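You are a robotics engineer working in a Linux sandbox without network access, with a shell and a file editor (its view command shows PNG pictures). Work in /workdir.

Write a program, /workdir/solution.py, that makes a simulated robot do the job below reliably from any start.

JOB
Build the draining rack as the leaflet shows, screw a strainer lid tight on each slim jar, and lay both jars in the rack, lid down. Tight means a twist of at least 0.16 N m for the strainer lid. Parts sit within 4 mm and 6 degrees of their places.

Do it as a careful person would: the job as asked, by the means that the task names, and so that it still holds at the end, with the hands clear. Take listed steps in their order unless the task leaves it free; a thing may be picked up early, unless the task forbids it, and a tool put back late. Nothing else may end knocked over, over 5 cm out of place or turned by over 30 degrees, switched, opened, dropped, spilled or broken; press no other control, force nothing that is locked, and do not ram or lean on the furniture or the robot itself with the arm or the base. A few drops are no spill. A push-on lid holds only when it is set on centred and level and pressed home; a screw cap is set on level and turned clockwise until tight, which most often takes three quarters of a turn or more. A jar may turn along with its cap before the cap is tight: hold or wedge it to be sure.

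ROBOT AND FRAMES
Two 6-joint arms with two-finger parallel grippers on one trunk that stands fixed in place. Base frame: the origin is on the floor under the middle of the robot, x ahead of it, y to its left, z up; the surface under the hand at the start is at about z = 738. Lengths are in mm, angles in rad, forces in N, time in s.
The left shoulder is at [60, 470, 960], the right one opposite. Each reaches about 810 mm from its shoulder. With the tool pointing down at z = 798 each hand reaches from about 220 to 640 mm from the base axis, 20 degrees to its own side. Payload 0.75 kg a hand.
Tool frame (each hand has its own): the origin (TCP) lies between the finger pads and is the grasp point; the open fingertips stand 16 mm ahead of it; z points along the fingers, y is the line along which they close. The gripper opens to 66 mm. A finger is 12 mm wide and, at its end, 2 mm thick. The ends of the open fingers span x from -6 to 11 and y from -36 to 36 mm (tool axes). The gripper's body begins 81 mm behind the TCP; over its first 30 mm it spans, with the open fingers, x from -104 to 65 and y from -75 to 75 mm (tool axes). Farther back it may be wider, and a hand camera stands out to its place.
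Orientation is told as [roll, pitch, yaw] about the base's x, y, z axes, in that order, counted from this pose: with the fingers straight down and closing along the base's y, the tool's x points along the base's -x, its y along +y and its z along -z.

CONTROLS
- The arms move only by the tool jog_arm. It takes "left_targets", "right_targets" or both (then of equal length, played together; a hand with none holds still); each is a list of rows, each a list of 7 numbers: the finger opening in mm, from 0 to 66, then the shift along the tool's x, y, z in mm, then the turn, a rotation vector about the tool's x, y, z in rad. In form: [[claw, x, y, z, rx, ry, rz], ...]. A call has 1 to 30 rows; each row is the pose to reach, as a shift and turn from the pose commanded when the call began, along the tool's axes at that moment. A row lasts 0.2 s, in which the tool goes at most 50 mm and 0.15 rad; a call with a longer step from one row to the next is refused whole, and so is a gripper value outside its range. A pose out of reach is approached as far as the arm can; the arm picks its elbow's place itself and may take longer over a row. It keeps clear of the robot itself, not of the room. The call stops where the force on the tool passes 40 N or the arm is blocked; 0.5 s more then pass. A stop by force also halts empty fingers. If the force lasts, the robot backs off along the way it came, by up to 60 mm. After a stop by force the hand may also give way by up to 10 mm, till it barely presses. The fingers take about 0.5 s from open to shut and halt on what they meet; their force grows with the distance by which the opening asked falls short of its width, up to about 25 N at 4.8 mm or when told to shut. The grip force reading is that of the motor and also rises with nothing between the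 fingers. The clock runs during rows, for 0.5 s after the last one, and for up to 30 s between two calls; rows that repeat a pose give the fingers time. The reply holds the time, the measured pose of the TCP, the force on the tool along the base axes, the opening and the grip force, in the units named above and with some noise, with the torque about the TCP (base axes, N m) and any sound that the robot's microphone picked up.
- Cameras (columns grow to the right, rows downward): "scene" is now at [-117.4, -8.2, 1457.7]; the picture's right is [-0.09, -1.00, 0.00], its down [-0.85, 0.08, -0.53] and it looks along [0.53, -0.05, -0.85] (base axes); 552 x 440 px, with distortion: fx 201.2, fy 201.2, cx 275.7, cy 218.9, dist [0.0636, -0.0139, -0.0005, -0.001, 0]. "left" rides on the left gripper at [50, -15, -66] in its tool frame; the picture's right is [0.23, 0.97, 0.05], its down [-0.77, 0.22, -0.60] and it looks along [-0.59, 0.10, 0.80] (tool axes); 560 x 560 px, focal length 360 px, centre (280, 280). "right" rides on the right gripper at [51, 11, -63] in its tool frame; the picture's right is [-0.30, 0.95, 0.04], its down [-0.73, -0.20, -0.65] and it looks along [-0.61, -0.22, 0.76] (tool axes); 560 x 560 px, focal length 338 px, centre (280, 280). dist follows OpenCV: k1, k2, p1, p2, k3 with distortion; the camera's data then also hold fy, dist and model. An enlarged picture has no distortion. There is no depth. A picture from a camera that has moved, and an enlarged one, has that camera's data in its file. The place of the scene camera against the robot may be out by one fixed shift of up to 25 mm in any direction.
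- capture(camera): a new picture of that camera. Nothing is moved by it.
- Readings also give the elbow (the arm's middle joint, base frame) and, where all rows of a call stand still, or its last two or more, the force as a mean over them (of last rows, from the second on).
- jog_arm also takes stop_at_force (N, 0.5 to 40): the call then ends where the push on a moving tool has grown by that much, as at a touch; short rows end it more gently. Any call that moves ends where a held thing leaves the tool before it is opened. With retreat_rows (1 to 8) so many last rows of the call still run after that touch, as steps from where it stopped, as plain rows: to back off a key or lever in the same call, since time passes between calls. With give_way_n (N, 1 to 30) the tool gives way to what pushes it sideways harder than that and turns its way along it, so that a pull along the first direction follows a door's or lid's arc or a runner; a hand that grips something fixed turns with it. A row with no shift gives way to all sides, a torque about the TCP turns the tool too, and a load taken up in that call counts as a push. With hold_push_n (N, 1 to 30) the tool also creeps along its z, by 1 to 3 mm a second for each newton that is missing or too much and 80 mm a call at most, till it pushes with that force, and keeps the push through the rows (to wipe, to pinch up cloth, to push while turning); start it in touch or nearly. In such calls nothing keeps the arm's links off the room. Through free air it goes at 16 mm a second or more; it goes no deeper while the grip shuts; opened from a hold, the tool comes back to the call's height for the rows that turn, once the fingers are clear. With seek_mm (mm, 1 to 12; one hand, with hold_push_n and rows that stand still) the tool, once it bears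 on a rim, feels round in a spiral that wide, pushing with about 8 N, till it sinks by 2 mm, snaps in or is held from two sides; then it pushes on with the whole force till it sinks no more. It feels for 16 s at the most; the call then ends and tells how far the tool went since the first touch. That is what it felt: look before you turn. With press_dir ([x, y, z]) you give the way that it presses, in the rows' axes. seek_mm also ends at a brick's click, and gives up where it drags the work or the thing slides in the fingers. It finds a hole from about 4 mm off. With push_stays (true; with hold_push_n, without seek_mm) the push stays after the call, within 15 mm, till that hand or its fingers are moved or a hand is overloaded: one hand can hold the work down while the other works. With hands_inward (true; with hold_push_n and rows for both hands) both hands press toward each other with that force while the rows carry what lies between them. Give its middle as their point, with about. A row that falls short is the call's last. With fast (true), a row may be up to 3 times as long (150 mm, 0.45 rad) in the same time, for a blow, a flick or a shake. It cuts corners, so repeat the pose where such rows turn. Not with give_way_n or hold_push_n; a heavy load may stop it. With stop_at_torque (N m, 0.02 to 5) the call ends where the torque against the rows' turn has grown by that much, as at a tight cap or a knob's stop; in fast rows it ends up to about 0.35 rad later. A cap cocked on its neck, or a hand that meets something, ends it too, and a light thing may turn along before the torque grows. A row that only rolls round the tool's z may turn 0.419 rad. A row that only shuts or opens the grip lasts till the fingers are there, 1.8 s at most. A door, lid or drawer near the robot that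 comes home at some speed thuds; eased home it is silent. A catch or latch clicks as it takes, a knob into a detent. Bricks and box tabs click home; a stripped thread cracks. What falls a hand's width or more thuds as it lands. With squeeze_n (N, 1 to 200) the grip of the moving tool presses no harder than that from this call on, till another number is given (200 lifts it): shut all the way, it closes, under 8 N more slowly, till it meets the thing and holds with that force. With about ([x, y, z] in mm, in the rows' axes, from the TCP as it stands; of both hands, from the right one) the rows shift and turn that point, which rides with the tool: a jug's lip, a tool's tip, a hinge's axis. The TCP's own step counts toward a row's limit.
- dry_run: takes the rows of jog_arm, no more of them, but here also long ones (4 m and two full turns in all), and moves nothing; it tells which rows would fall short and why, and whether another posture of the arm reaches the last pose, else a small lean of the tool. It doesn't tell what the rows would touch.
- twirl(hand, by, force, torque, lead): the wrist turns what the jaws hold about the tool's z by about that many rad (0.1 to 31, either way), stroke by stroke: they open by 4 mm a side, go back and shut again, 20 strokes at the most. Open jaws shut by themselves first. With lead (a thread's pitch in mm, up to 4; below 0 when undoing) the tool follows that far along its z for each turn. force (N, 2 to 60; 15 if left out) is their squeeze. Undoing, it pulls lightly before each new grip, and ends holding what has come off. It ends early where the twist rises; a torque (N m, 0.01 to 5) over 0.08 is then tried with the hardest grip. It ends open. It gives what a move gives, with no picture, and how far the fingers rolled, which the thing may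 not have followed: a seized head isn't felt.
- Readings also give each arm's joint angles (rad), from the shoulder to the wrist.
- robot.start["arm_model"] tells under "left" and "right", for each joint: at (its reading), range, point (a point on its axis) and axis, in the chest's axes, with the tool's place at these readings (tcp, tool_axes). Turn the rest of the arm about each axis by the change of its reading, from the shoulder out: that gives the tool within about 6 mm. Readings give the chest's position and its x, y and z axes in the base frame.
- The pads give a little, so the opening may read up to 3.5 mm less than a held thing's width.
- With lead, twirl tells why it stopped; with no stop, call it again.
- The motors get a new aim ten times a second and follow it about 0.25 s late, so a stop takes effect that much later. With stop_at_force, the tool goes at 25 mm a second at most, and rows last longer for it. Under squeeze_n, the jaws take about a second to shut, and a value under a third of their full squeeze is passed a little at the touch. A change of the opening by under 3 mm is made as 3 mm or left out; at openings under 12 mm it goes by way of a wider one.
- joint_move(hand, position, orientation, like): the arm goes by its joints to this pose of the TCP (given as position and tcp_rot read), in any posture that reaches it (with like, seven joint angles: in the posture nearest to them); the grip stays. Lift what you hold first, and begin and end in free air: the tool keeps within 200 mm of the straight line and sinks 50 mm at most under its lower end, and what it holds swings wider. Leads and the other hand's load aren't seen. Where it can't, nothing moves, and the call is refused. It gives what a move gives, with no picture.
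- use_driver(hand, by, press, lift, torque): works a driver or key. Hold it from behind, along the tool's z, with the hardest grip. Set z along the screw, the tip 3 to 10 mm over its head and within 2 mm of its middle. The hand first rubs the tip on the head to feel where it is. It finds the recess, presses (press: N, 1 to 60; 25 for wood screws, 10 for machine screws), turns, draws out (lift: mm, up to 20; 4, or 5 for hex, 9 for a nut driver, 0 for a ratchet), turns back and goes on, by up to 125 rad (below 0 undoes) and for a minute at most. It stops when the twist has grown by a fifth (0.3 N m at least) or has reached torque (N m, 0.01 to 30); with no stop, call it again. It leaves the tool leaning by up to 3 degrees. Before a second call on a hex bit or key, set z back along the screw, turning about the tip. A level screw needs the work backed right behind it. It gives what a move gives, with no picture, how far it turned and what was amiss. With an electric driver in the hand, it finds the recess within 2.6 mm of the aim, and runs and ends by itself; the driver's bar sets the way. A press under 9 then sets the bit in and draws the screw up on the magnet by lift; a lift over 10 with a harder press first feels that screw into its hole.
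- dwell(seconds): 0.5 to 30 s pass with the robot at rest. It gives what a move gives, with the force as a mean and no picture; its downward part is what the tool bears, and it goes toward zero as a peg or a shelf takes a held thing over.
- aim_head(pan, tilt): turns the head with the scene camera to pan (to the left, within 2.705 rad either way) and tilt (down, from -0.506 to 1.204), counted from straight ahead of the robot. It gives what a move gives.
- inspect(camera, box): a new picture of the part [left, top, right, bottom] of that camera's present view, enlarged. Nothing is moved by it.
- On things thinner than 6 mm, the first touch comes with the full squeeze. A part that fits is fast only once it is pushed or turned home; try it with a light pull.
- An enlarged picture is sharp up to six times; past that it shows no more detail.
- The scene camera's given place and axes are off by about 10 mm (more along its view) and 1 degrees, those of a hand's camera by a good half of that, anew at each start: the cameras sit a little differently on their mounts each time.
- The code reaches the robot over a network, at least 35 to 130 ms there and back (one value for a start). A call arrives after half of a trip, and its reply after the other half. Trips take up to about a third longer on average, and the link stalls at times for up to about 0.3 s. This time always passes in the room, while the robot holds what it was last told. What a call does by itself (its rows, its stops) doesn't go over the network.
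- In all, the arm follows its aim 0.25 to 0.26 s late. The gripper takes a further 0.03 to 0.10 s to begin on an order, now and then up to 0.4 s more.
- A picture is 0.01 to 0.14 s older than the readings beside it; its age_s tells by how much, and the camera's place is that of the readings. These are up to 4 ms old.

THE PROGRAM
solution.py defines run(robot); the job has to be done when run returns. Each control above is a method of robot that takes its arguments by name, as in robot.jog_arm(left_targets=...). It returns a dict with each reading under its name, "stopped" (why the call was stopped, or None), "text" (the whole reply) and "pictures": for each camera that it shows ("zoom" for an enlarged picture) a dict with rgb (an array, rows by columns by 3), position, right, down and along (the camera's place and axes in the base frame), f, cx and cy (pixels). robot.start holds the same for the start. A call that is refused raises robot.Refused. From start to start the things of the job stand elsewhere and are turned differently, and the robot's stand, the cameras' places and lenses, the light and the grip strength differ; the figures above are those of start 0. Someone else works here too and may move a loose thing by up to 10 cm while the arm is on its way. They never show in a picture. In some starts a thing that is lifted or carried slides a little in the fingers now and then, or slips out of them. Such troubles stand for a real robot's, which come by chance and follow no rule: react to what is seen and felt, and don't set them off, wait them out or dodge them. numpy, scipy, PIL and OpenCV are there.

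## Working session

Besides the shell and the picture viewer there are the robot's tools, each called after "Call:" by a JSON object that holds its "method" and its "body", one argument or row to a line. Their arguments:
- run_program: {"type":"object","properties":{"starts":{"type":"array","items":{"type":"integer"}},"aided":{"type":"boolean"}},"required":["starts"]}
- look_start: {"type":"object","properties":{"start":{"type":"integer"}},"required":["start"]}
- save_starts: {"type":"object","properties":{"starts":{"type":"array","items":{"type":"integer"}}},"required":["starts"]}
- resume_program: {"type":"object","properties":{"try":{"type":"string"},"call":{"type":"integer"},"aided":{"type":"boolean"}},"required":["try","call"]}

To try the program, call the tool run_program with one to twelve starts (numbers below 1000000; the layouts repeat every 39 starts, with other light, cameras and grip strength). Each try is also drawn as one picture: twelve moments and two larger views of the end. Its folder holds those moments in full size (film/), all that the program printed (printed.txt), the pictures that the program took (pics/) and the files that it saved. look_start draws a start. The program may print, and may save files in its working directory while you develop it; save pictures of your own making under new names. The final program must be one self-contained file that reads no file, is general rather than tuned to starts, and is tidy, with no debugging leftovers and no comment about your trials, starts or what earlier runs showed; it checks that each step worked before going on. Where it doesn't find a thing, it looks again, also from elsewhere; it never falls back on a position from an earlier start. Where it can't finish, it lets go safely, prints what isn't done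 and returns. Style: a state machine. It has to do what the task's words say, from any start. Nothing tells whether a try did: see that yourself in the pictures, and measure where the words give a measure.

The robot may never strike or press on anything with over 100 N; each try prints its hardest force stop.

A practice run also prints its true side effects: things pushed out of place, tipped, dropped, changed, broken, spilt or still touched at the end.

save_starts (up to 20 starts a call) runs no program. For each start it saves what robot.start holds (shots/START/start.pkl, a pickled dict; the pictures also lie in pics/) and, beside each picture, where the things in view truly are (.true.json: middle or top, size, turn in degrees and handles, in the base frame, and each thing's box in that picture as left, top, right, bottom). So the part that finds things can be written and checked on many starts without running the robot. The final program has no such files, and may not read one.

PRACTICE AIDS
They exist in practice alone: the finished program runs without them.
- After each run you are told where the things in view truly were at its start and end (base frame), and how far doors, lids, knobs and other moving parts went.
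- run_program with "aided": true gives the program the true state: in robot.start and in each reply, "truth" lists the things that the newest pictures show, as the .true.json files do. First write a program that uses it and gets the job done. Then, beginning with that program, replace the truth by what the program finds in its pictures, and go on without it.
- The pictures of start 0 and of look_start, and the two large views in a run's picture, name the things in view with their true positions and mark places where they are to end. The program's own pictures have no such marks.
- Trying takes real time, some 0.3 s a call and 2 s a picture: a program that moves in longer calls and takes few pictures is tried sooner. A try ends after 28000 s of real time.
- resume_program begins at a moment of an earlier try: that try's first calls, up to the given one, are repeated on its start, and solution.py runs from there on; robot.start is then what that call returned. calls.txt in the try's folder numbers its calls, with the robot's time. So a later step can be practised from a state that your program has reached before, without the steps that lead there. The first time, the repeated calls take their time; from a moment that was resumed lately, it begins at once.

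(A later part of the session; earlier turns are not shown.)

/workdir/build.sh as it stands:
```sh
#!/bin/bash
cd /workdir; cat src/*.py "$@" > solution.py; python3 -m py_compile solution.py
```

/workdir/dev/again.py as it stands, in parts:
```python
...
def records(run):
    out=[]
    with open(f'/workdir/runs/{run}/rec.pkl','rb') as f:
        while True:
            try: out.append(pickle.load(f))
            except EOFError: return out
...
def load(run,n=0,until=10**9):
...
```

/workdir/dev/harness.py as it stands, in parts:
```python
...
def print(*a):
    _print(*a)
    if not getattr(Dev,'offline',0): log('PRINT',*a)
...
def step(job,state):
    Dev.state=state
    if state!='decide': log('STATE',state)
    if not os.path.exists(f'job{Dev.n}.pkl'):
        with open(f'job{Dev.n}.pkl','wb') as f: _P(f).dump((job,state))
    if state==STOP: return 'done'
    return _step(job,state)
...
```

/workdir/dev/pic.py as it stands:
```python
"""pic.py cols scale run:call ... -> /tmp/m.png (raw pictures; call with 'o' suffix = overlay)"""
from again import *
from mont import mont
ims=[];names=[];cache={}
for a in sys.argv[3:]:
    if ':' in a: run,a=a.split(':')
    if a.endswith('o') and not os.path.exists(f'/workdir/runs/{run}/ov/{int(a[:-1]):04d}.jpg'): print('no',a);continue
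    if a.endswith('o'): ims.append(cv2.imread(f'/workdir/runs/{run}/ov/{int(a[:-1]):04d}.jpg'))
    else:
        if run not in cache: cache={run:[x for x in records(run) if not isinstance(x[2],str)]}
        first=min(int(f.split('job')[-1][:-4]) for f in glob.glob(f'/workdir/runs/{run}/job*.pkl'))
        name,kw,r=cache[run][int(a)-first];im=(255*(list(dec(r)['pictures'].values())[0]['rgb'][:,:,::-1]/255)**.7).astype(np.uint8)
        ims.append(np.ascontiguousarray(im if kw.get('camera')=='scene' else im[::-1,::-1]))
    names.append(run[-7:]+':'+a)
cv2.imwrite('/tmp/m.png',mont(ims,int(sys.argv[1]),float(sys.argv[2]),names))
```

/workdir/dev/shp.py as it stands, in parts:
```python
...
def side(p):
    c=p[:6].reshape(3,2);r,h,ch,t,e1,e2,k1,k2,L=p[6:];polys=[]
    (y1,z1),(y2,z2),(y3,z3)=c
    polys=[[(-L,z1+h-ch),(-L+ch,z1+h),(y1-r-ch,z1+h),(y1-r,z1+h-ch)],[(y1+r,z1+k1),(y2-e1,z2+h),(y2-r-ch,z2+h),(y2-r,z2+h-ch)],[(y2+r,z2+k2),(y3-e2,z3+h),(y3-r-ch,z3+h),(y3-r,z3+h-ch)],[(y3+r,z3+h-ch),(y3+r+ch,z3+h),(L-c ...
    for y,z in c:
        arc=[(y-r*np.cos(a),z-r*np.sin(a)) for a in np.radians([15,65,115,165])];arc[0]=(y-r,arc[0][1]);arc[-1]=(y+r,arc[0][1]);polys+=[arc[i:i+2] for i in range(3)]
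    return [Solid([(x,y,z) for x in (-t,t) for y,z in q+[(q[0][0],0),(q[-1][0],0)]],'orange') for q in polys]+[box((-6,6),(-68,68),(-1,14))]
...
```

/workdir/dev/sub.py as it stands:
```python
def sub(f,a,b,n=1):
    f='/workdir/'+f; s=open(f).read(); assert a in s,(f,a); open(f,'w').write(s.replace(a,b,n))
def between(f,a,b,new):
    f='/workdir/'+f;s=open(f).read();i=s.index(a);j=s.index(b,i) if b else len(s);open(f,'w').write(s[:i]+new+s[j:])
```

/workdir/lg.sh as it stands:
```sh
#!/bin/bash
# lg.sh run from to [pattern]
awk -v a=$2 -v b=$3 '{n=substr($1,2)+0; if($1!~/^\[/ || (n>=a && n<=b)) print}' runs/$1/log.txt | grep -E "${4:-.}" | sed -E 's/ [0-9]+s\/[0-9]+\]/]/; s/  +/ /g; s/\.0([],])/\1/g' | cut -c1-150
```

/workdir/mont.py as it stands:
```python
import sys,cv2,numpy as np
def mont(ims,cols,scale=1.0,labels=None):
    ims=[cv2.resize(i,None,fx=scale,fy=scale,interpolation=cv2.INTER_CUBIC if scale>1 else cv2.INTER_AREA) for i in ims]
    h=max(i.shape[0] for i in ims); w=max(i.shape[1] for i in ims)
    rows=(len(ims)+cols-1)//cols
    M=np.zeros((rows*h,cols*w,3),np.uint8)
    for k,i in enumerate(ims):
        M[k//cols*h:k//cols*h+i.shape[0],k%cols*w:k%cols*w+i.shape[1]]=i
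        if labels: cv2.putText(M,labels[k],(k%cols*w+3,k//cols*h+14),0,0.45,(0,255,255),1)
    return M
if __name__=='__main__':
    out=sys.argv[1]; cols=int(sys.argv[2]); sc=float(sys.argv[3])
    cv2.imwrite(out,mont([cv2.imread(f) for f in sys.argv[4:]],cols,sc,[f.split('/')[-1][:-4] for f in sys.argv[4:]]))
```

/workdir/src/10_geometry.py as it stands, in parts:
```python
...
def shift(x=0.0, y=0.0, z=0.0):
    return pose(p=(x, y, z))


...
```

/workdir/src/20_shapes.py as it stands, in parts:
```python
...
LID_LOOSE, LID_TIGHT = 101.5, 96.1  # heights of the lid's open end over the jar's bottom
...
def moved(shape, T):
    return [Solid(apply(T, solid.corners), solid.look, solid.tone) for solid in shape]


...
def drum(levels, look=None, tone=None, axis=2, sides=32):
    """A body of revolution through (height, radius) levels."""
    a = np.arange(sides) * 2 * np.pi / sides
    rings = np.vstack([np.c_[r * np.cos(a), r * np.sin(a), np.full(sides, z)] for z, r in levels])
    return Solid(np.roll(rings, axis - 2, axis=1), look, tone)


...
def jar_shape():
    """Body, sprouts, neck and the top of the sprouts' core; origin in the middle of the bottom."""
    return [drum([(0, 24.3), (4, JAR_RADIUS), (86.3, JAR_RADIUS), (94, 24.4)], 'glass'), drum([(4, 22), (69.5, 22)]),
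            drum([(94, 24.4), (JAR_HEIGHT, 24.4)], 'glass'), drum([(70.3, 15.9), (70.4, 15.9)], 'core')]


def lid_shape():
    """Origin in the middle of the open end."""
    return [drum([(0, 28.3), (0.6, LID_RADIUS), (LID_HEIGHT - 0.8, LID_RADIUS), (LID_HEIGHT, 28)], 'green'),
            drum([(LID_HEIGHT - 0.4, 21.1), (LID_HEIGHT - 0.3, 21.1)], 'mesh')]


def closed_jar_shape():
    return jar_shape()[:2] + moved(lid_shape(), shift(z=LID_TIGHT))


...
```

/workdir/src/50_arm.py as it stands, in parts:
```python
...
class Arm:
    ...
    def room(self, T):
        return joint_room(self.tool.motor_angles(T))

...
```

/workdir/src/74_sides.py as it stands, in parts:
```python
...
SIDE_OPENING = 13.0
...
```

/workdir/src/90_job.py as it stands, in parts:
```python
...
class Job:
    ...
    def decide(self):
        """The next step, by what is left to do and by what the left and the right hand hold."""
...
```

```bash
cd /workdir && cat > /tmp/e.py <<'EOF'
from sub import sub, between
f='src/74_sides.py'
between(f,"def finger_room","def side_grip","")
between(f,"                other, = set(","                options.append((room +","                room = min(scene.room(arm, side.place @ grip, SIDE_OPENING, [side]), 7)\n")
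EOF
./py /tmp/e.py; cat > /tmp/t.py <<'EOF'
from again import *
from again import _U
import sys
run=sys.argv[1]
fs=sorted(int(f.split('job')[-1][:-4]) for f in glob.glob(f'/workdir/runs/{run}/job*.pkl'))
recs=records(run)
import again as A
A.records=lambda r:list(recs)
for n in fs[2:]:
    job,state=load(run,n);sc=job.scene;sc.base=[t for t in sc.things+sc.missing if t.kind=='base'][0]
    if state=='check': continue
    try:
        if state=='decide': state=job.decide()
        r=job.step(state)
    except End as e: r='tape %s'%e
    print(n,state,'->',r,*[l.split('] ',1)[1].strip() for l in open('log.txt') if any(k in l for k in('SLID','SHIFT','REFUT','UNSURE'))])
EOF
(./py /tmp/t.py 020_start9 > /tmp/o9 2>&1 & ./py /tmp/t.py 020_start8 > /tmp/o8 2>&1; wait; cat /tmp/o9 /tmp/o8 | cut -c1-250)
```

```text
draw_base: the base is not where it was
50 draw_base -> recover REFUTED base [('s', 319, 0.04), ('l', 474, 0.01)]
57 recover -> tape 59 jog_arm
62 search -> tape 68 inspect REFUTED base [('s', 551, 0.0)]
67 draw_base -> check
100 draw_base -> check
130 draw_base -> tape 135 jog_arm UNSURE base [('s', 0, 0.0), ('r', 0, 0.0)]
147 slot_side -> check
183 take_side -> tape 188 jog_arm
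198 slot_side -> check
234 take_rail -> decide
250 lay_rail -> tape 250 jog_arm
285 take_rail -> decide
302 lay_rail -> tape 302 jog_arm
329 take_rail -> decide
344 lay_rail -> tape 344 jog_arm
373 take_jar -> decide
388 stand_jar -> tape 392 jog_arm
392 recover -> check
398 stand_jar -> check
407 hold_jar -> decide
425 take_lid -> decide
439 set_lid -> tape 451 jog_arm
454 screw_lid -> decide
495 put_jar_aside -> check
505 take_jar -> decide
520 stand_jar -> check
529 hold_jar -> tape 538 jog_arm
540 recover -> tape 542 jog_arm
545 search -> tape 547 jog_arm
551 hold_jar -> tape 556 jog_arm
566 take_lid -> decide
580 set_lid -> tape 587 jog_arm
594 screw_lid -> decide
633 lay_jar -> check
662 take_closed_jar -> tape 667 jog_arm
679 lay_jar -> check
705 finish -> tape 711 inspect UNSURE closed jar [('s', 0, 0.0)]
711 recover -> check
716 finish -> tape 716 inspect
724 recover -> check
731 search -> decide SHIFTED rail [-0.2 -0.3  4.3 -0.  -0.2 -0.4]
736 finish -> tape 736 inspect
752 recover -> check
761 finish -> tape 762 inspect
lay_rail: something is in the way of the left hand
779 lay_rail -> recover
50 draw_base -> check SHIFTED base [ 4.1 -0.2 -0.2  0.1 -0.  -0.1] SHIFTED base [ 6.7  0.  -0.4  0.1  0.1  0.1] SHIFTED base [-4.3  2.  -0.  -0.   0.   5.7] SHIFTED base [-8.5  3.  -0.   0.   0.1 11.8]
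97 draw_base -> check
126 take_side -> tape 130 jog_arm
139 slot_side -> tape 170 inspect
179 take_side -> tape 184 jog_arm
193 slot_side -> check SLID side [-0.4  6.5 -7.   6.9  0.4  0. ]
229 take_rail -> decide
243 lay_rail -> tape 243 jog_arm
274 take_rail -> decide
292 lay_rail -> tape 292 jog_arm
321 take_rail -> decide
337 lay_rail -> tape 337 jog_arm
366 take_jar -> decide
381 stand_jar -> check
391 hold_jar -> tape 400 jog_arm
405 take_lid -> decide
419 set_lid -> tape 431 jog_arm
434 screw_lid -> decide
473 put_jar_aside -> check
483 take_jar -> decide
497 stand_jar -> check
506 hold_jar -> tape 507 jog_arm
519 stand_jar -> check
528 hold_jar -> tape 537 jog_arm
544 take_lid -> decide
558 set_lid -> tape 564 jog_arm
571 screw_lid -> decide
614 lay_jar -> check
641 take_closed_jar -> tape 646 jog_arm
657 lay_jar -> check
683 take_closed_jar -> tape 688 jog_arm
697 lay_jar -> check
722 finish -> tape 728 inspect UNSURE closed jar [('s', 0, 0.0)]
```

```bash
cd /workdir && cat > /tmp/e.py <<'EOF'
from sub import sub, between
sub('src/20_shapes.py',"return jar_shape()[:2] + moved(lid_shape(), shift(z=LID_TIGHT))","return jar_shape()[:2] + [drum([(3.8, 19), (3.9, 19)], 'core')] + moved(lid_shape(), shift(z=LID_TIGHT))")
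EOF
./py /tmp/e.py; ./build.sh dev/harness.py
```

```text
(no output)
```

Call:
{"method": "run_program", "body": {
  "starts": [2,3,4,5,6,7,9],
  "aided": true
}}

```text
start 2: the program ran to its end; ended at 964 s after 709 calls; force stops 0; side effects: none; picture: runs/021_start2/film.png
truly, at the start (base frame, mm): rack base middle [437.0, -12.0, 743.0], turned 85.0 degrees; rack rail middle [453.0, 250.0, 760.0], turned -1.0 degrees; rack rail middle [508.0, 249.0, 760.0], turned -1.0 degrees; rack rail middle [563.0, 248.0, 760.0], turned 179.0 degrees; rack side middle [526.0, -356.0, 792.0], turned 95.0 degrees; slim jar middle [572.0, -197.0, 795.0], turned -105.0 degrees; rack side middle [523.0, -402.0, 792.0], turned -86.0 degrees; slim jar middle [554.0, -288.0, 795.0], turned -18.0 degrees; strainer lid middle [473.0, -232.0, 749.0], turned 76.0 degrees; strainer lid middle [478.0, -314.0, 749.0], turned -3.0 degrees; jar board middle [521.0, -303.0, 744.0], turned -91.0 degrees; rail board middle [507.0, 249.0, 747.0], turned -91.0 degrees
truly, at the end (base frame, mm): rack base middle [312.0, -49.0, 743.0], turned 89.0 degrees; rack rail middle [347.0, -51.0, 779.0], turned -1.0 degrees; rack rail middle [294.0, -48.0, 796.0], turned -1.0 degrees; rack rail middle [259.0, -47.0, 831.0], turned -1.0 degrees; rack side middle [304.0, -138.0, 790.0], turned 89.0 degrees; slim jar middle [305.0, -8.0, 833.0], turned -139.0 degrees; rack side middle [308.0, 40.0, 790.0], turned 89.0 degrees; slim jar middle [303.0, -90.0, 833.0], turned -46.0 degrees; strainer lid middle [338.0, -91.0, 797.0], turned 156.0 degrees; strainer lid middle [340.0, -9.0, 797.0], turned 34.0 degrees; jar board middle [522.0, -304.0, 744.0], turned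 -92.0 degrees; rail board middle [511.0, 249.0, 747.0], turned -91.0 degrees
slot_side: stopped in row 14 (right hand): the held thing left the tool; the commanded pose is now the measured one
The rack is built, and both jars lie in it with their lids tight.

start 3: the program ran to its end; ended at 911 s after 675 calls; force stops 0; side effects: none; picture: runs/021_start3/film.png
truly, at the start (base frame, mm): rack base middle [534.0, -78.0, 751.0], turned 0.0 degrees; rack rail middle [484.0, 236.0, 768.0], turned -4.0 degrees; rack rail middle [539.0, 232.0, 768.0], turned -4.0 degrees; rack rail middle [594.0, 229.0, 768.0], turned -4.0 degrees; rack side middle [525.0, -392.0, 801.0], turned 98.0 degrees; slim jar middle [525.0, -228.0, 803.0], turned 97.0 degrees; rack side middle [507.0, -441.0, 801.0], turned 93.0 degrees; slim jar middle [547.0, -304.0, 803.0], turned -164.0 degrees; strainer lid middle [430.0, -250.0, 757.0], turned 166.0 degrees; strainer lid middle [456.0, -331.0, 757.0], turned -92.0 degrees; jar board middle [497.0, -340.0, 752.0], turned -83.0 degrees
truly, at the end (base frame, mm): rack base middle [310.0, -51.0, 751.0], turned 91.0 degrees; rack rail middle [346.0, -50.0, 788.0], turned 1.0 degrees; rack rail middle [293.0, -52.0, 805.0], turned 1.0 degrees; rack rail middle [257.0, -52.0, 840.0], turned 1.0 degrees; rack side middle [307.0, -140.0, 799.0], turned 91.0 degrees; slim jar middle [301.0, -13.0, 841.0], turned 13.0 degrees; rack side middle [302.0, 39.0, 799.0], turned 91.0 degrees; slim jar middle [315.0, -230.0, 795.0], turned -168.0 degrees; strainer lid middle [315.0, -230.0, 845.0], turned -138.0 degrees; strainer lid middle [337.0, -13.0, 806.0], turned 119.0 degrees; jar board middle [497.0,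 -340.0, 752.0], turned -83.0 degrees; rail board middle [539.0, 232.0, 755.0], turned -94.0 degrees
take_closed_jar: the right arm cannot bend that way
take_closed_jar: the right arm cannot bend that way
take_closed_jar: the right arm cannot bend that way
take_closed_jar: the right arm cannot bend that way
take_closed_jar: the right arm cannot bend that way
take_closed_jar: the right arm cannot bend that way
take_closed_jar: the right arm cannot bend that way
take_closed_jar: the right arm cannot bend that way
take_closed_jar: the right arm cannot bend that way
Not done: jars

start 4: the program ran to its end; ended at 922 s after 670 calls; force stops 0; side effects: none; picture: runs/021_start4/film.png
truly, at the start (base frame, mm): rack base middle [450.0, -3.0, 760.0], turned -77.0 degrees; rack rail middle [392.0, 263.0, 777.0], turned 9.0 degrees; rack rail middle [446.0, 271.0, 777.0], turned 9.0 degrees; rack rail middle [500.0, 280.0, 777.0], turned 9.0 degrees; rack side middle [503.0, -384.0, 809.0], turned 83.0 degrees; slim jar middle [549.0, -211.0, 812.0], turned 126.0 degrees; rack side middle [485.0, -400.0, 809.0], turned 82.0 degrees; slim jar middle [528.0, -321.0, 812.0], turned -70.0 degrees; strainer lid middle [478.0, -197.0, 766.0], turned 53.0 degrees; strainer lid middle [466.0, -289.0, 766.0], turned -106.0 degrees; jar board middle [506.0, -300.0, 761.0], turned -97.0 degrees; rail board middle [445.0, 271.0, 764.0], turned -81.0 degrees
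truly, at the end (base frame, mm): rack base middle [292.0, -49.0, 760.0], turned 93.0 degrees; rack rail middle [274.0, -49.0, 813.0], turned 3.0 degrees; rack rail middle [239.0, -52.0, 849.0], turned 3.0 degrees; rack rail middle [327.0, -48.0, 796.0], turned 3.0 degrees; rack side middle [281.0, 41.0, 807.0], turned 93.0 degrees; slim jar middle [281.0, -10.0, 850.0], turned -20.0 degrees; rack side middle [290.0, -139.0, 807.0], turned 93.0 degrees; slim jar middle [286.0, -89.0, 850.0], turned -16.0 degrees; strainer lid middle [317.0, -8.0, 815.0], turned -6.0 degrees; strainer lid middle [321.0, -87.0, 814.0], turned -55.0 degrees; rail board middle [447.0, 272.0, 764.0], turned -81.0 degrees; jar board middle [506.0, -300.0, 761.0], turned -97.0 degrees
The rack is built, and both jars lie in it with their lids tight.

start 5: the program ran to its end; ended at 642 s after 475 calls; force stops 0; side effects: none; picture: runs/021_start5/film.png
truly, at the start (base frame, mm): rack base middle [558.0, -7.0, 751.0], turned -102.0 degrees; rack rail middle [452.0, 274.0, 768.0], turned -16.0 degrees; rack rail middle [505.0, 259.0, 768.0], turned -3.0 degrees; rack rail middle [558.0, 244.0, 768.0], turned -16.0 degrees; rack side middle [565.0, -386.0, 801.0], turned 108.0 degrees; slim jar middle [550.0, -212.0, 803.0], turned -149.0 degrees; rack side middle [569.0, -415.0, 801.0], turned 103.0 degrees; slim jar middle [596.0, -285.0, 803.0], turned -124.0 degrees; strainer lid middle [464.0, -224.0, 757.0], turned 46.0 degrees; strainer lid middle [490.0, -302.0, 757.0], turned 91.0 degrees; jar board middle [543.0, -303.0, 752.0], turned -77.0 degrees; rail board middle [504.0, 259.0, 755.0], turned -106.0 degrees
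truly, at the end (base frame, mm): rack base middle [293.0, -48.0, 751.0], turned 91.0 degrees; rack rail middle [452.0, 274.0, 768.0], turned -16.0 degrees; rack rail middle [505.0, 259.0, 768.0], turned -3.0 degrees; rack rail middle [558.0, 244.0, 768.0], turned -16.0 degrees; rack side middle [292.0, -258.0, 793.0], turned 44.0 degrees; slim jar middle [550.0, -212.0, 803.0], turned -149.0 degrees; rack side middle [288.0, -141.0, 799.0], turned 91.0 degrees; slim jar middle [596.0, -285.0, 803.0], turned -124.0 degrees; strainer lid middle [463.0, -224.0, 757.0], turned 46.0 degrees; strainer lid middle [490.0, -301.0, 757.0], turned 91.0 degrees; rail board middle [504.0, 259.0, 755.0], turned -106.0 degrees; jar board middle [542.0, -303.0, 752.0], turned -77.0 degrees
slot_side: stopped in row 29 (right hand): the held thing left the tool; the commanded pose is now the measured one
slot_side: the side does not find its slot
slot_side: the side does not find its slot
slot_side: the side does not find its slot
slot_side: the side does not find its slot
slot_side: the side does not find its slot
slot_side: the side does not find its slot
slot_side: the side is not where the hand should have it
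slot_side: the side is not where the hand should have it
Not done: sides, rails, lids, jars

start 6: the program ran to its end; ended at 857 s after 661 calls; force stops 0; side effects: none; picture: runs/021_start6/film.png
truly, at the start (base frame, mm): rack base middle [548.0, -11.0, 752.0], turned 9.0 degrees; rack rail middle [472.0, 274.0, 764.0], turned 157.0 degrees; rack rail middle [550.0, 273.0, 769.0], turned 0.0 degrees; rack rail middle [612.0, 286.0, 764.0], turned 178.0 degrees; rack side middle [586.0, -342.0, 801.0], turned 101.0 degrees; slim jar middle [612.0, -182.0, 804.0], turned -18.0 degrees; rack side middle [606.0, -365.0, 801.0], turned 111.0 degrees; slim jar middle [592.0, -259.0, 804.0], turned -173.0 degrees; strainer lid middle [507.0, -179.0, 758.0], turned 16.0 degrees; strainer lid middle [515.0, -276.0, 758.0], turned 102.0 degrees; jar board middle [572.0, -274.0, 753.0], turned -79.0 degrees; rail board middle [550.0, 273.0, 756.0], turned -90.0 degrees
truly, at the end (base frame, mm): rack base middle [311.0, -54.0, 752.0], turned 89.0 degrees; rack rail middle [294.0, -55.0, 805.0], turned 179.0 degrees; rack rail middle [347.0, -55.0, 788.0], turned -1.0 degrees; rack rail middle [259.0, -53.0, 840.0], turned 179.0 degrees; rack side middle [304.0, -144.0, 799.0], turned 89.0 degrees; slim jar middle [469.0, -55.0, 796.0], turned -17.0 degrees; rack side middle [306.0, 36.0, 799.0], turned 89.0 degrees; slim jar middle [491.0, 12.0, 796.0], turned 171.0 degrees; strainer lid middle [507.0, -179.0, 758.0], turned 16.0 degrees; strainer lid middle [515.0, -276.0, 758.0], turned 102.0 degrees; rail board middle [550.0, 273.0, 756.0], turned -90.0 degrees; jar board middle [572.0, -274.0, 753.0], turned -78.0 degrees
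hold_jar: the jar is not where it was
Not done: lids, jars

start 7: the program ran to its end; ended at 990 s after 671 calls; force stops 0; side effects: none; picture: runs/021_start7/film.png
truly, at the start (base frame, mm): rack base middle [424.0, -46.0, 744.0], turned 180.0 degrees; rack rail middle [510.0, 239.0, 761.0], turned 2.0 degrees; rack rail middle [565.0, 240.0, 761.0], turned 2.0 degrees; rack rail middle [620.0, 242.0, 761.0], turned 2.0 degrees; rack side middle [551.0, -389.0, 794.0], turned 90.0 degrees; slim jar middle [604.0, -214.0, 796.0], turned -103.0 degrees; rack side middle [551.0, -434.0, 794.0], turned 90.0 degrees; slim jar middle [589.0, -305.0, 796.0], turned -4.0 degrees; strainer lid middle [505.0, -247.0, 750.0], turned -131.0 degrees; strainer lid middle [513.0, -332.0, 750.0], turned 21.0 degrees; jar board middle [551.0, -319.0, 745.0], turned -90.0 degrees
truly, at the end (base frame, mm): rack base middle [306.0, -53.0, 744.0], turned 88.0 degrees; rack rail middle [288.0, -53.0, 797.0], turned -2.0 degrees; rack rail middle [342.0, -54.0, 780.0], turned -2.0 degrees; rack rail middle [253.0, -51.0, 833.0], turned -1.0 degrees; rack side middle [303.0, 37.0, 792.0], turned 88.0 degrees; slim jar middle [299.0, -13.0, 834.0], turned -143.0 degrees; rack side middle [297.0, -142.0, 792.0], turned 88.0 degrees; slim jar middle [297.0, -92.0, 834.0], turned -76.0 degrees; strainer lid middle [332.0, -93.0, 799.0], turned -18.0 degrees; strainer lid middle [334.0, -14.0, 799.0], turned 3.0 degrees; jar board middle [552.0, -319.0, 745.0], turned -90.0 degrees; rail board middle [566.0, 240.0, 748.0], turned -88.0 degrees
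The rack is built, and both jars lie in it with their lids tight.

start 9: the program ran to its end; ended at 645 s after 521 calls; force stops 0; side effects: none; picture: runs/021_start9/film.png
truly, at the start (base frame, mm): rack base middle [545.0, -9.0, 746.0], turned -9.0 degrees; rack rail middle [470.0, 290.0, 763.0], turned -18.0 degrees; rack rail middle [522.0, 273.0, 763.0], turned -18.0 degrees; rack rail middle [574.0, 256.0, 763.0], turned -18.0 degrees; rack side middle [493.0, -368.0, 795.0], turned 81.0 degrees; slim jar middle [554.0, -223.0, 798.0], turned 28.0 degrees; rack side middle [510.0, -399.0, 795.0], turned 72.0 degrees; slim jar middle [530.0, -309.0, 798.0], turned 133.0 degrees; strainer lid middle [463.0, -189.0, 752.0], turned 101.0 degrees; strainer lid middle [453.0, -269.0, 752.0], turned 24.0 degrees; jar board middle [504.0, -299.0, 747.0], turned -99.0 degrees
truly, at the end (base frame, mm): rack base middle [309.0, -49.0, 746.0], turned 89.0 degrees; rack rail middle [344.0, -51.0, 782.0], turned -1.0 degrees; rack rail middle [292.0, -48.0, 799.0], turned -1.0 degrees; rack rail middle [257.0, -47.0, 834.0], turned -1.0 degrees; rack side middle [305.0, 41.0, 793.0], turned 89.0 degrees; slim jar middle [365.0, -258.0, 790.0], turned 16.0 degrees; rack side middle [301.0, -138.0, 793.0], turned 89.0 degrees; slim jar middle [465.0, -60.0, 790.0], turned 134.0 degrees; strainer lid middle [463.0, -189.0, 752.0], turned 101.0 degrees; strainer lid middle [453.0, -269.0, 752.0], turned 24.0 degrees; jar board middle [504.0, -299.0, 747.0], turned -99.0 degrees; rail board middle [522.0, 272.0, 750.0], turned -108.0 degrees
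stand_jar: something is in the way of the right hand
stand_jar: something is in the way of the right hand
stand_jar: something is in the way of the right hand
stand_jar: something is in the way of the right hand
stand_jar: something is in the way of the right hand
stand_jar: something is in the way of the right hand
stand_jar: something is in the way of the right hand
stand_jar: something is in the way of the right hand
Not done: lids, jars
```

```bash
cd /workdir; P='PRINT|MOVED|SLID|SHIFT|REFUT|UNSURE|LOST|TEXT'; for s in 2 4 7 6; do echo == $s; ./lg.sh 021_start$s 0 999 "$P" | head -40; done
```

```text
== 2
[68] SHIFTED base [-1.6 -4.6 0.4 -0.1 -0.1 1.8]
[71] SHIFTED base [-2.8 -4.5 0.3 -0.1 -0.1 3.2]
[77] SHIFTED base [ 3.4 0.1 0.2 -0.1 0. -4.8]
[128] SLID side [ 0.3 2.1 -9.2 0.3 -0.4 0.3]
[160] MOVED side [304, -137, 790] -> [303, -139, 790] 89.0 0
[184] PRINT slot_side: stopped in row 14 (right hand): the held thing left the tool; the commanded pose is now the measured one
[185] LOST side [310.22 38.97 774.28]
[190] MOVED side [525, -403, 829] -> [308, 39, 790] 89.0 3
[198] SHIFTED side [-1.6 13.2 -5.4 1.4 -2.3 -1. ]
[201] SHIFTED side [ 2.2 -4. -28.4 5.5 -0.1 1.3]
[266] MOVED rail board [507, 249, 747] -> [510, 249, 747] -91.0 0
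[287] MOVED side [307, 41, 790] -> [308, 38, 790] 89.0 4
[383] MOVED side [308, 38, 790] -> [308, 40, 790] 89.0 2
[415] MOVED jar [466, -50, 794] -> [469, -47, 787] -17.0 0
[487] SLID lid [ 1.4 0.4 -10.7 0.3 -0.6 0. ]
[514] MOVED jar [349, -227, 796] -> [350, -228, 787] -21.0 0
[514] MOVED lid [349, -227, 846] -> [350, -228, 837] 140.0 0
[541] MOVED jar [469, -48, 794] -> [471, -47, 787] -105.0 0
[709] PRINT The rack is built, and both jars lie in it with their lids tight.
== 4
[140] SLID side [ -0.1 13.3 -24.5 0.6 -0.3 -0.3]
[261] MOVED side [290, -139, 808] -> [291, -141, 807] 93.0 2
[267] MOVED side [291, -141, 807] -> [291, -139, 807] 93.0 0
[375] MOVED jar [440, -90, 810] -> [440, -90, 804] -70.0 0
[473] MOVED jar [370, -236, 812] -> [369, -235, 804] -68.0 0
[473] MOVED lid [371, -236, 862] -> [369, -235, 854] -33.0 0
[498] MOVED jar [440, -90, 810] -> [442, -90, 804] 126.0 0
[670] PRINT The rack is built, and both jars lie in it with their lids tight.
== 7
[77] SHIFTED base [ 2.6 4.3 0.3 0.1 -0.1 -2.2]
[143] SLID side [-0.9 4.5 -1.4 5.3 0.4 -0.1]
[212] MOVED side [303, 37, 792] -> [303, 35, 792] 88.0 4
[307] MOVED side [303, 35, 792] -> [302, 37, 792] 88.0 1
[382] MOVED jar [460, -64, 794] -> [464, -61, 788] -4.0 0
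[484] MOVED jar [367, -233, 795] -> [367, -233, 788] -1.0 0
[484] MOVED lid [367, -233, 845] -> [367, -233, 838] -58.0 0
[507] MOVED jar [460, -63, 795] -> [461, -62, 788] -103.0 0
[671] PRINT The rack is built, and both jars lie in it with their lids tight.
== 6
[215] MOVED side [304, -144, 799] -> [304, -142, 799] 89.0 3
[239] SLID side [ 0.1 5.3 -5.4 5.5 -0. -0.2]
[265] MOVED side [305, 35, 799] -> [306, 38, 799] 89.0 3
[266] SHIFTED side [-1.1 0.6 -0.8 -0. 4.5 0.2]
[294] MOVED side [306, 38, 799] -> [306, 36, 799] 89.0 0
[450] MOVED jar [466, -67, 803] -> [467, -66, 796] -173.0 0
[456] REFUTED jar [('r', 320, 0.11), ('l', 238, 0.18)]
[456] LOST jar [464.93 -66.52 742.75]
[456] PRINT hold_jar: the jar is not where it was
[461] MOVED jar [467, -66, 796] -> [491, 12, 796] 171.0 0
[469] REFUTED jar [('s', 146, 0.0)]
[477] REFUTED jar [('r', 332, 0.04), ('s', 147, 0.0)]
[499] MOVED jar [466, -60, 803] -> [468, -55, 796] -18.0 0
[504] SHIFTED jar [ 0.8 4. 0.5 0. -0.1 -0.1]
[521] MOVED jar [469, -59, 802] -> [468, -56, 796] -18.0 0
[526] SHIFTED jar [ 1.1 4.7 0.2 0. -0. -0.2]
[537] SLID jar [-2.1 -3.9 1.7 -2.5 0.7 -0.1]
[544] MOVED jar [469, -58, 801] -> [469, -56, 796] -18.0 0
[566] MOVED jar [468, -58, 803] -> [469, -55, 796] -18.0 0
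[571] SHIFTED jar [ 0.9 4.8 0.2 0. -0. -0.1]
[588] MOVED jar [468, -57, 802] -> [469, -55, 796] -17.0 0
[603] SLID jar [-3.1 -5.2 2.4 -3.2 1.5 0.3]
[610] MOVED jar [471, -56, 802] -> [472, -54, 796] -17.0 0
[615] SHIFTED jar [ 1.9 4.7 -0.1 0. -0. -0.1]
[632] MOVED jar [468, -57, 804] -> [469, -55, 796] -17.0 0
[654] MOVED jar [468, -58, 805] -> [469, -55, 796] -17.0 0
[661] PRINT Not done: lids, jars
```

```bash
cd /workdir && P='STATE|PRINT|MOVED|SLID|SHIFT|REFUT|UNSURE|LOST|TEXT|carried|FOOT'; ./lg.sh 021_start5 150 310 "$P" | head -90; echo; ./lg.sh 021_start9 400 500 "$P" | head -50
```

```text
[161] carried side [569, -415, 801] -> [568, -415, 834] 103.0 0
[162] STATE slot_side
[163] TEXT heard: thud
[163] PRINT slot_side: stopped in row 29 (right hand): the held thing left the tool; the commanded pose is now the measured one
[163] STATE recover
[164] LOST side [ 299.23 -135.96 818.83]
[168] STATE check
[169] MOVED side [568, -415, 834] -> [293, -137, 806] 91.0 7
[171] STATE search
[176] REFUTED side [('s', 135, 0.05)]
[184] REFUTED side [('r', 228, 0.01), ('s', 140, 0.04)]
[184] STATE take_side
[201] carried side [565, -386, 801] -> [564, -387, 835] 108.0 0
[202] STATE slot_side
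[207] carried side [293, -137, 806] -> [287, -141, 806] 91.0 7
[207] carried side [564, -387, 835] -> [290, -134, 831] 92.0 19
[208] SLID side [-0.1 24.9 -1.7 26. -0.5 -1.4]
[212] carried side [290, -134, 831] -> [291, -132, 827] 92.0 6
[212] carried side [287, -141, 806] -> [276, -142, 815] 91.0 17
[213] FOOT_OFFSETS [ 4.37 -6.37 21.13 4.86 -5.64 34.8 ] lean -0.4
[216] carried side [276, -142, 815] -> [280, -139, 812] 92.0 14
[216] carried side [291, -132, 827] -> [298, -126, 829] 93.0 9
[217] FOOT_OFFSETS [ 10.4 -16.05 20.16 13.14 -14.57 39.37] lean 0.4
[221] FOOT_OFFSETS [ 10.72 -17. 20.1 13.89 -15.43 39.86] lean 0.5
[224] carried side [298, -126, 829] -> [301, -127, 829] 93.0 9
[225] FOOT_OFFSETS [ 9.06 -19.09 19.8 11.53 -17.55 39.46] lean 0.4
[228] carried side [280, -139, 812] -> [281, -140, 810] 91.0 12
[229] FOOT_OFFSETS [ 8.15 -19.83 19.62 10.84 -18.22 39.68] lean 0.5
[233] FOOT_OFFSETS [ 7.88 -20.46 19.5 10.26 -18.91 39.18] lean 0.5
[236] carried side [301, -127, 829] -> [302, -130, 828] 93.0 9
[237] FOOT_OFFSETS [ 5.97 -20.42 19.33 8.69 -18.89 38.9 ] lean 0.3
[237] PRINT slot_side: the side does not find its slot
[237] STATE recover
[240] STATE check
[241] carried side [281, -140, 810] -> [290, -140, 799] 91.0 4
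[241] carried side [302, -130, 828] -> [303, -132, 857] 92.0 9
[243] STATE slot_side
[247] carried side [303, -132, 857] -> [298, -133, 844] 92.0 8
[251] carried side [298, -133, 844] -> [304, -133, 839] 92.0 9
[252] FOOT_OFFSETS [ 3.76 -22.2 30.41 4.42 -20.7 49.9 ] lean -0.2
[255] carried side [304, -133, 839] -> [310, -130, 834] 92.0 9
[256] FOOT_OFFSETS [ 7.58 -28.96 24.96 8.24 -27.19 46.21] lean 0.7
[260] FOOT_OFFSETS [ 6.77 -30.41 23.48 7.18 -28.62 44.78] lean 0.6
[263] carried side [310, -130, 834] -> [312, -132, 832] 91.0 9
[264] FOOT_OFFSETS [ 5.61 -31.04 22.66 5.69 -29.31 43.63] lean 0.5
[268] FOOT_OFFSETS [ 4.83 -31.51 22.23 3.68 -29.82 42.88] lean 0.6
[271] carried side [312, -132, 832] -> [313, -134, 830] 91.0 9
[272] FOOT_OFFSETS [ 4.05 -31.63 21.7 3.4 -29.95 42.37] lean 0.5
[276] FOOT_OFFSETS [ 4.12 -31.49 21.55 3.35 -29.8 42.24] lean 0.6
[276] PRINT slot_side: the side does not find its slot
[276] STATE recover
[279] STATE check
[280] carried side [313, -134, 830] -> [311, -134, 859] 91.0 9
[282] STATE slot_side
[286] carried side [311, -134, 859] -> [299, -134, 843] 91.0 8
[290] carried side [299, -134, 843] -> [305, -134, 837] 91.0 8
[291] FOOT_OFFSETS [ 3.49 -22.84 29.21 3.45 -21.37 48.56] lean -0.1
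[294] carried side [305, -134, 837] -> [310, -131, 833] 92.0 9
[295] FOOT_OFFSETS [ 5.65 -29.24 24.31 6.45 -27.45 45.59] lean 0.3
[299] FOOT_OFFSETS [ 5.6 -30.37 22.98 5.68 -28.64 43.99] lean 0.4
[302] carried side [310, -131, 833] -> [312, -132, 831] 91.0 9
[303] FOOT_OFFSETS [ 5.21 -31.07 22.28 4.77 -29.39 42.93] lean 0.5
[307] FOOT_OFFSETS [ 4.55 -31.33 22.12 4.11 -29.63 42.94] lean 0.4

[400] carried rail [576, 255, 792] -> [256, -49, 873] -4.0 90
[406] carried rail [256, -49, 873] -> [256, -48, 856] -1.0 90
[411] carried rail [256, -48, 856] -> [257, -48, 849] -2.0 90
[415] carried rail [257, -48, 849] -> [257, -48, 834] -1.0 90
[422] STATE check
[425] STATE take_jar
[438] carried jar [530, -309, 798] -> [530, -308, 810] 133.0 0
[439] STATE stand_jar
[442] carried jar [530, -308, 810] -> [464, -60, 794] 133.0 2
[446] STATE check
[447] MOVED jar [464, -60, 794] -> [465, -60, 790] 134.0 0
[449] STATE take_jar
[462] carried jar [554, -223, 798] -> [555, -224, 809] 28.0 0
[463] STATE stand_jar
[463] PRINT stand_jar: something is in the way of the right hand
[463] STATE recover
[466] STATE check
[467] carried jar [555, -224, 809] -> [556, -224, 828] 28.0 0
[469] STATE stand_jar
[469] PRINT stand_jar: something is in the way of the right hand
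[469] STATE recover
[472] STATE check
[475] STATE stand_jar
[475] PRINT stand_jar: something is in the way of the right hand
[475] STATE recover
[478] STATE check
[481] STATE stand_jar
[481] PRINT stand_jar: something is in the way of the right hand
[481] STATE recover
[484] STATE check
[487] STATE stand_jar
[487] PRINT stand_jar: something is in the way of the right hand
[487] STATE recover
[490] STATE check
[493] STATE stand_jar
[493] PRINT stand_jar: something is in the way of the right hand
[493] STATE recover
[496] STATE check
[499] STATE stand_jar
[499] PRINT stand_jar: something is in the way of the right hand
[499] STATE recover
```

```bash
cd /workdir && grep -l "left the tool" runs/*/log.txt; for r in runs/01[1-9]_* runs/02*; do awk -v r=${r#runs/} '/STATE/{s=$4} /PRINT/{bad++} (/SLID/||/left the tool/&&/STOPPED/||/thud/) && bad<2 {$2=""; print r,s,$0}' $r/log.txt 2>/dev/null| cut -c1-130 | head -4; done; ./lg.sh 021_start4 133 146 'carried|match|SLID'; ./lg.sh 021_start2 118 129 'carried|SLID|STATE'
```

```text
runs/020_start2/log.txt
runs/020_start6/log.txt
runs/021_start2/log.txt
runs/021_start5/log.txt
019_start0 take_side [146  SLID [ 2. 3. 37.] side [560.0, -434.0, 797.0] -> [560.0, -435.0, 832.0] 92.0 0
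019_start0 slot_side [149  SLID [-258. 310. 11.] side [560.0, -435.0, 832.0] -> [299.0, -128.0, 841.0] 89.0 7
019_start0 slot_side [150  SLID [ 1. 1. -8.] side [299.0, -128.0, 841.0] -> [299.0, -127.0, 832.0] 89.0 7
019_start0 slot_side [155  SLID [ 2. -2. -14.] side [299.0, -127.0, 832.0] -> [300.0, -129.0, 817.0] 89.0 8
019_start1 take_side [125  SLID [10. 1. 34.] side [489.0, -477.0, 800.0] -> [489.0, -478.0, 835.0] 86.0 0
019_start1 slot_side [128  SLID [-172. 339. 2.] side [489.0, -478.0, 835.0] -> [308.0, -142.0, 839.0] 90.0 7
019_start1 slot_side [129  SLID [ 6. 1. -2.] side [308.0, -142.0, 839.0] -> [308.0, -142.0, 836.0] 90.0 7
019_start1 slot_side [134  SLID [ 6. -0. -12.] side [308.0, -142.0, 836.0] -> [307.0, -142.0, 824.0] 90.0 7
019_start2 take_side [100  SLID [ 7. 6. 39.] side [526.0, -356.0, 792.0] -> [526.0, -356.0, 827.0] 95.0 0
019_start2 slot_side [103  SLID [-205. 236. -0.] side [526.0, -356.0, 827.0] -> [313.0, -125.0, 824.0] 89.0 4
019_start2 slot_side [109  SLID [ 7. -0. -9.] side [313.0, -125.0, 824.0] -> [313.0, -127.0, 814.0] 89.0 6
019_start2 slot_side [113  SLID [ 6. 2. -11.] side [313.0, -127.0, 814.0] -> [312.0, -128.0, 801.0] 89.0 6
019_start3 take_side [130  SLID [ 3. 2. 37.] side [525.0, -392.0, 801.0] -> [526.0, -391.0, 837.0] 99.0 0
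019_start3 slot_side [133  SLID [-220. 251. -3.] side [526.0, -391.0, 837.0] -> [304.0, -141.0, 834.0] 92.0 7
019_start3 slot_side [139  SLID [ 5. 1. -11.] side [304.0, -141.0, 834.0] -> [306.0, -141.0, 823.0] 92.0 7
019_start3 slot_side [143  SLID [ 2. 1. -14.] side [306.0, -141.0, 823.0] -> [305.0, -141.0, 809.0] 91.0 7
019_start4 take_side [131  SLID [-5. -5. 38.] side [503.0, -384.0, 809.0] -> [504.0, -383.0, 847.0] 83.0 0
019_start4 slot_side [134  SLID [-219. 237. -1.] side [504.0, -383.0, 847.0] -> [289.0, -141.0, 846.0] 92.0 7
019_start4 slot_side [140  SLID [ 1. -5. -16.] side [289.0, -141.0, 846.0] -> [291.0, -141.0, 832.0] 92.0 7
019_start4 slot_side [144  SLID [ -1. -5. -16.] side [291.0, -141.0, 832.0] -> [291.0, -141.0, 818.0] 92.0 7
019_start5 take_side [164  SLID [-1. 2. 38.] side [569.0, -415.0, 801.0] -> [569.0, -414.0, 838.0] 103.0 0
019_start5 slot_side [167  SLID [-279. 281. 8.] side [569.0, -414.0, 838.0] -> [292.0, -134.0, 845.0] 92.0 7
019_start5 slot_side [168  SLID [-1. 1. -9.] side [292.0, -134.0, 845.0] -> [292.0, -134.0, 835.0] 92.0 7
019_start5 slot_side [173  SLID [ -2. -4. -12.] side [292.0, -134.0, 835.0] -> [292.0, -137.0, 823.0] 91.0 7
019_start6 take_side [105  SLID [ 2. 1. 36.] side [606.0, -365.0, 801.0] -> [607.0, -365.0, 838.0] 111.0 0
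019_start6 slot_side [108  SLID [-303. 221. 1.] side [607.0, -365.0, 838.0] -> [303.0, -145.0, 840.0] 90.0 10
019_start6 slot_side [109  SLID [ 1. 1. -16.] side [303.0, -145.0, 840.0] -> [303.0, -144.0, 830.0] 90.0 10
019_start6 slot_side [118  SLID [ 3. 2. -13.] side [304.0, -144.0, 825.0] -> [306.0, -143.0, 812.0] 90.0 7
019_start7 take_side [101  SLID [-4. -4. 34.] side [551.0, -434.0, 794.0] -> [552.0, -435.0, 828.0] 90.0 0
019_start7 slot_side [104  SLID [-248. 297. 10.] side [552.0, -435.0, 828.0] -> [309.0, -135.0, 839.0] 92.0 7
019_start7 slot_side [105  SLID [ -4. -2. -10.] side [309.0, -135.0, 839.0] -> [309.0, -136.0, 829.0] 92.0 7
019_start7 slot_side [110  SLID [ -2. -1. -11.] side [309.0, -136.0, 829.0] -> [309.0, -136.0, 817.0] 92.0 8
020_start0 slot_side [151  SLID side [-0.6 8. -3. 7.3 -0.2 0.7]
020_start0 slot_side [199  SLID side [-0.7 4.2 -5.5 4.6 1. 0.4]
020_start1 slot_side [195  SLID side [ 0.5 4. -4.2 2.8 -1. -0.2]
020_start1 stand_jar [387  SLID jar [-0.9 -4.6 -5. -7.9 7. 0.3]
020_start1 take_jar [504  SLID jar [-4.1 2.7 -5.1 -0.1 0.2 0.1]
020_start1 take_jar [505  SLID jar [ 1.9 -1.9 -3.4 0.4 0.6 -0.8]
020_start11 slot_side [137  SLID side [-0.5 -3.2 -6.4 -4.6 0.2 -0.2]
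020_start2 slot_side [184  SLID side [-1.2 -7.1 6.2 -5.4 0.3 -1.4]
020_start2 take_jar [348  SLID jar [ -3.6 0.6 -11.2 -0.6 -0.3 -0.1]
020_start2 stand_jar [350  STOPPED stopped in row 5 (right hand): the held thing left the tool; the commanded pose is now the meas
020_start3 set_lid [630  SLID lid [ 0.9 -0. 3.6 -8.1 8.9 -0.1]
020_start3 set_lid [650  SLID lid [ 0.2 -0.7 3.5 -7.8 9.7 0. ]
020_start3 set_lid [655  SLID lid [ -4. -3.8 2.3 -16.4 31.7 0.4]
020_start3 set_lid [703  SLID lid [ 0.7 0.1 1.6 4.4 -7.4 -0. ]
020_start5 slot_side [145  SLID side [ 0.7 -1.5 -1.3 -4.1 -0.3 0.6]
020_start5 slot_side [146  SLID side [-0.5 -1.9 -4.5 0.1 0.3 0. ]
020_start5 stand_jar [374  SLID jar [-20.8 -0.8 17. 2.2 14.9 0. ]
020_start5 lay_jar [618  SLID closed jar [-0.4 7.5 -1.6 2.7 -3. -0.3]
020_start6 lay_rail [621  SLID rail [ 2.8 -0.3 3.1 0. -17.3 1.4]
020_start8 slot_side [198  SLID side [ 7.4 -0.7 -0.6 -0.9 -1. 5.7]
020_start8 slot_side [199  SLID side [-6.5 1.2 -0.3 1. 0.2 -5.8]
020_start8 take_jar [518  SLID jar [-2. -1.5 -1.6 -4. -1.1 0. ]
020_start9 slot_side [202  SLID side [-2.5 6.4 -9.8 6.9 1.7 -0.2]
021_start2 take_side [128  SLID side [ 0.3 2.1 -9.2 0.3 -0.4 0.3]
021_start2 slot_side [184  STOPPED stopped in row 14 (right hand): the held thing left the tool; the commanded pose is now the mea
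021_start2 screw_lid [487  SLID lid [ 1.4 0.4 -10.7 0.3 -0.6 0. ]
021_start3 slot_side [145  SLID side [-0.6 7.3 -3.1 7.3 0.7 0.2]
021_start3 slot_side [149  SLID side [-0.8 6.4 -3.4 6.4 -0. -0.4]
021_start3 take_jar [498  SLID jar [ 4.1 -0.4 -0.9 0.2 -3.3 -0. ]
021_start4 take_side [140  SLID side [ -0.1 13.3 -24.5 0.6 -0.3 -0.3]
021_start5 slot_side [163  STOPPED stopped in row 29 (right hand): the held thing left the tool; the commanded pose is now the mea
021_start5 slot_side [163  TEXT heard: thud
021_start5 slot_side [208  SLID side [-0.1 24.9 -1.7 26. -0.5 -1.4]
021_start6 slot_side [239  SLID side [ 0.1 5.3 -5.4 5.5 -0. -0.2]
021_start6 take_jar [537  SLID jar [-2.1 -3.9 1.7 -2.5 0.7 -0.1]
021_start6 take_jar [603  SLID jar [-3.1 -5.2 2.4 -3.2 1.5 0.3]
021_start7 slot_side [143  SLID side [-0.9 4.5 -1.4 5.3 0.4 -0.1]
021_start9 slot_side [239  SLID side [-0.5 6.8 -2.6 7.7 0.9 1.1]
[135] match scene side n=14 q=0.00 s=0.0 [0. 0. 0. 0. 0. 0.]
[135] match right side n=185 q=0.62 s=1.3 [ 0.54 -0.22 0.92 -0.04 -0.24 -0.23]
[135] match right side n=188 q=0.65 s=1.1 [ 0.64 1.48 1.05 0.06 -0.25 -0.35]
[135] match scene side n=18 q=0.82 s=0.7 [ 0.03 -0.61 0.21 -0.03 -0.07 -0.07]
[139] carried side [485, -400, 809] -> [473, -399, 821] 82.0 0
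[140] match scene side n=39 q=0.46 s=3.6 [-0.82 9.89 -4.62 2.3 -0.47 0.13]
[140] match right side n=130 q=0.32 s=2.6 [-1.34 2.52 2.37 -0.33 1.06 0.95]
[140] match scene side n=46 q=0.94 s=3.1 [ 1.8 15.61 -20.89 2.5 -1.61 -0.99]
[140] match right side n=143 q=0.68 s=2.4 [-1.71 -2.35 -3.72 -1.89 1.29 0.67]
[140] match right side n=145 q=0.68 s=3.6 [ 0.05 19.39 -25.35 3.21 -0.16 -0.34]
[140] match scene side n=48 q=0.92 s=3.3 [ 0.42 -6.7 2.14 -2.37 -0.17 0.01]
[140] SLID side [ -0.1 13.3 -24.5 0.6 -0.3 -0.3]
[145] carried side [473, -399, 821] -> [290, -138, 845] 93.0 7
[146] match left base n=380 q=0.69 s=2.5 [ 2.05 -3.72 -1.8 -0.44 -0.27 0.14]
[146] match scene base n=97 q=0.92 s=0.6 [ 0.02 0.07 -0.01 -0. 0.01 -0.15]
[146] match right base n=215 q=0.91 s=1.6 [-1.03 1.39 -1.73 0.3 0.06 -0.21]
[146] match left side n=208 q=0.88 s=2.3 [-0.42 1.63 1.14 -0.14 0.14 0.02]
[146] match scene side n=51 q=0.89 s=0.9 [ 0. 0.13 -0.1 0.04 -0.1 -0.05]
[146] match right side n=165 q=0.88 s=2.6 [ 0.26 -0.65 -0.23 -0.06 -0.12 -0.03]
[127] carried side [526, -356, 792] -> [526, -356, 818] 96.0 0
[128] SLID side [ 0.3 2.1 -9.2 0.3 -0.4 0.3]
[128] STATE slot_side
```

```bash
cd /workdir && cat dev/rd.py; ./py dev/pic.py 4 0.65 021_start4:135 140 139 146 021_start5:162 161 169 021_start2:179 180 181 182 183; ./lg.sh 021_start2 175 205 'carried|SLID|STATE|FOOT|MOVED|SHIFT|STOP'
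```

```text
"""readings: rd.py run hand from to"""
from again import *
Dev.offline=1;run,h,a,b=sys.argv[1],sys.argv[2],int(sys.argv[3]),int(sys.argv[4])
first=min(int(f.split('job')[-1][:-4]) for f in glob.glob(f'/workdir/runs/{run}/job*.pkl'))
for n,(name,kw,r) in enumerate([x for x in records(run) if not isinstance(x[2],str)],first):
    if a<=n<=b and name!='inspect' and (h+'_targets' in kw or name!='jog_arm'):
        print(n,len(kw.get(h+'_targets',[])),*r[h+'_position'],'F',*r[h+'_force'],'M',*r[h+'_torque'],'w',r[h+'_gripper_width'],'q',*np.round(np.delete(r[h+'_joint angles'],2),2),r.get('sound') or '')
[181] carried side [523, -402, 792] -> [525, -403, 829] -86.0 1
[182] STATE slot_side
[184] STOPPED stopped in row 14 (right hand): the held thing left the tool; the commanded pose is now the measured one
[184] STATE recover
[189] STATE check
[190] MOVED side [525, -403, 829] -> [308, 39, 790] 89.0 3
[192] STATE search
[198] SHIFTED side [-1.6 13.2 -5.4 1.4 -2.3 -1. ]
[198] STATE take_side
[201] SHIFTED side [ 2.2 -4. -28.4 5.5 -0.1 1.3]Traceback (most recent call last):
  File "/workdir/dev/pic.py", line 12, in <module>
    name,kw,r=cache[run][int(a)-first];im=(255*(list(dec(r)['pictures'].values())[0]['rgb'][:,:,::-1]/255)**.7).astype(np.uint8)
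                                                ~~~~~~~~~~~~~~~~~~~~~~~~~~~~~~~~~^^^
IndexError: list index out of range
```

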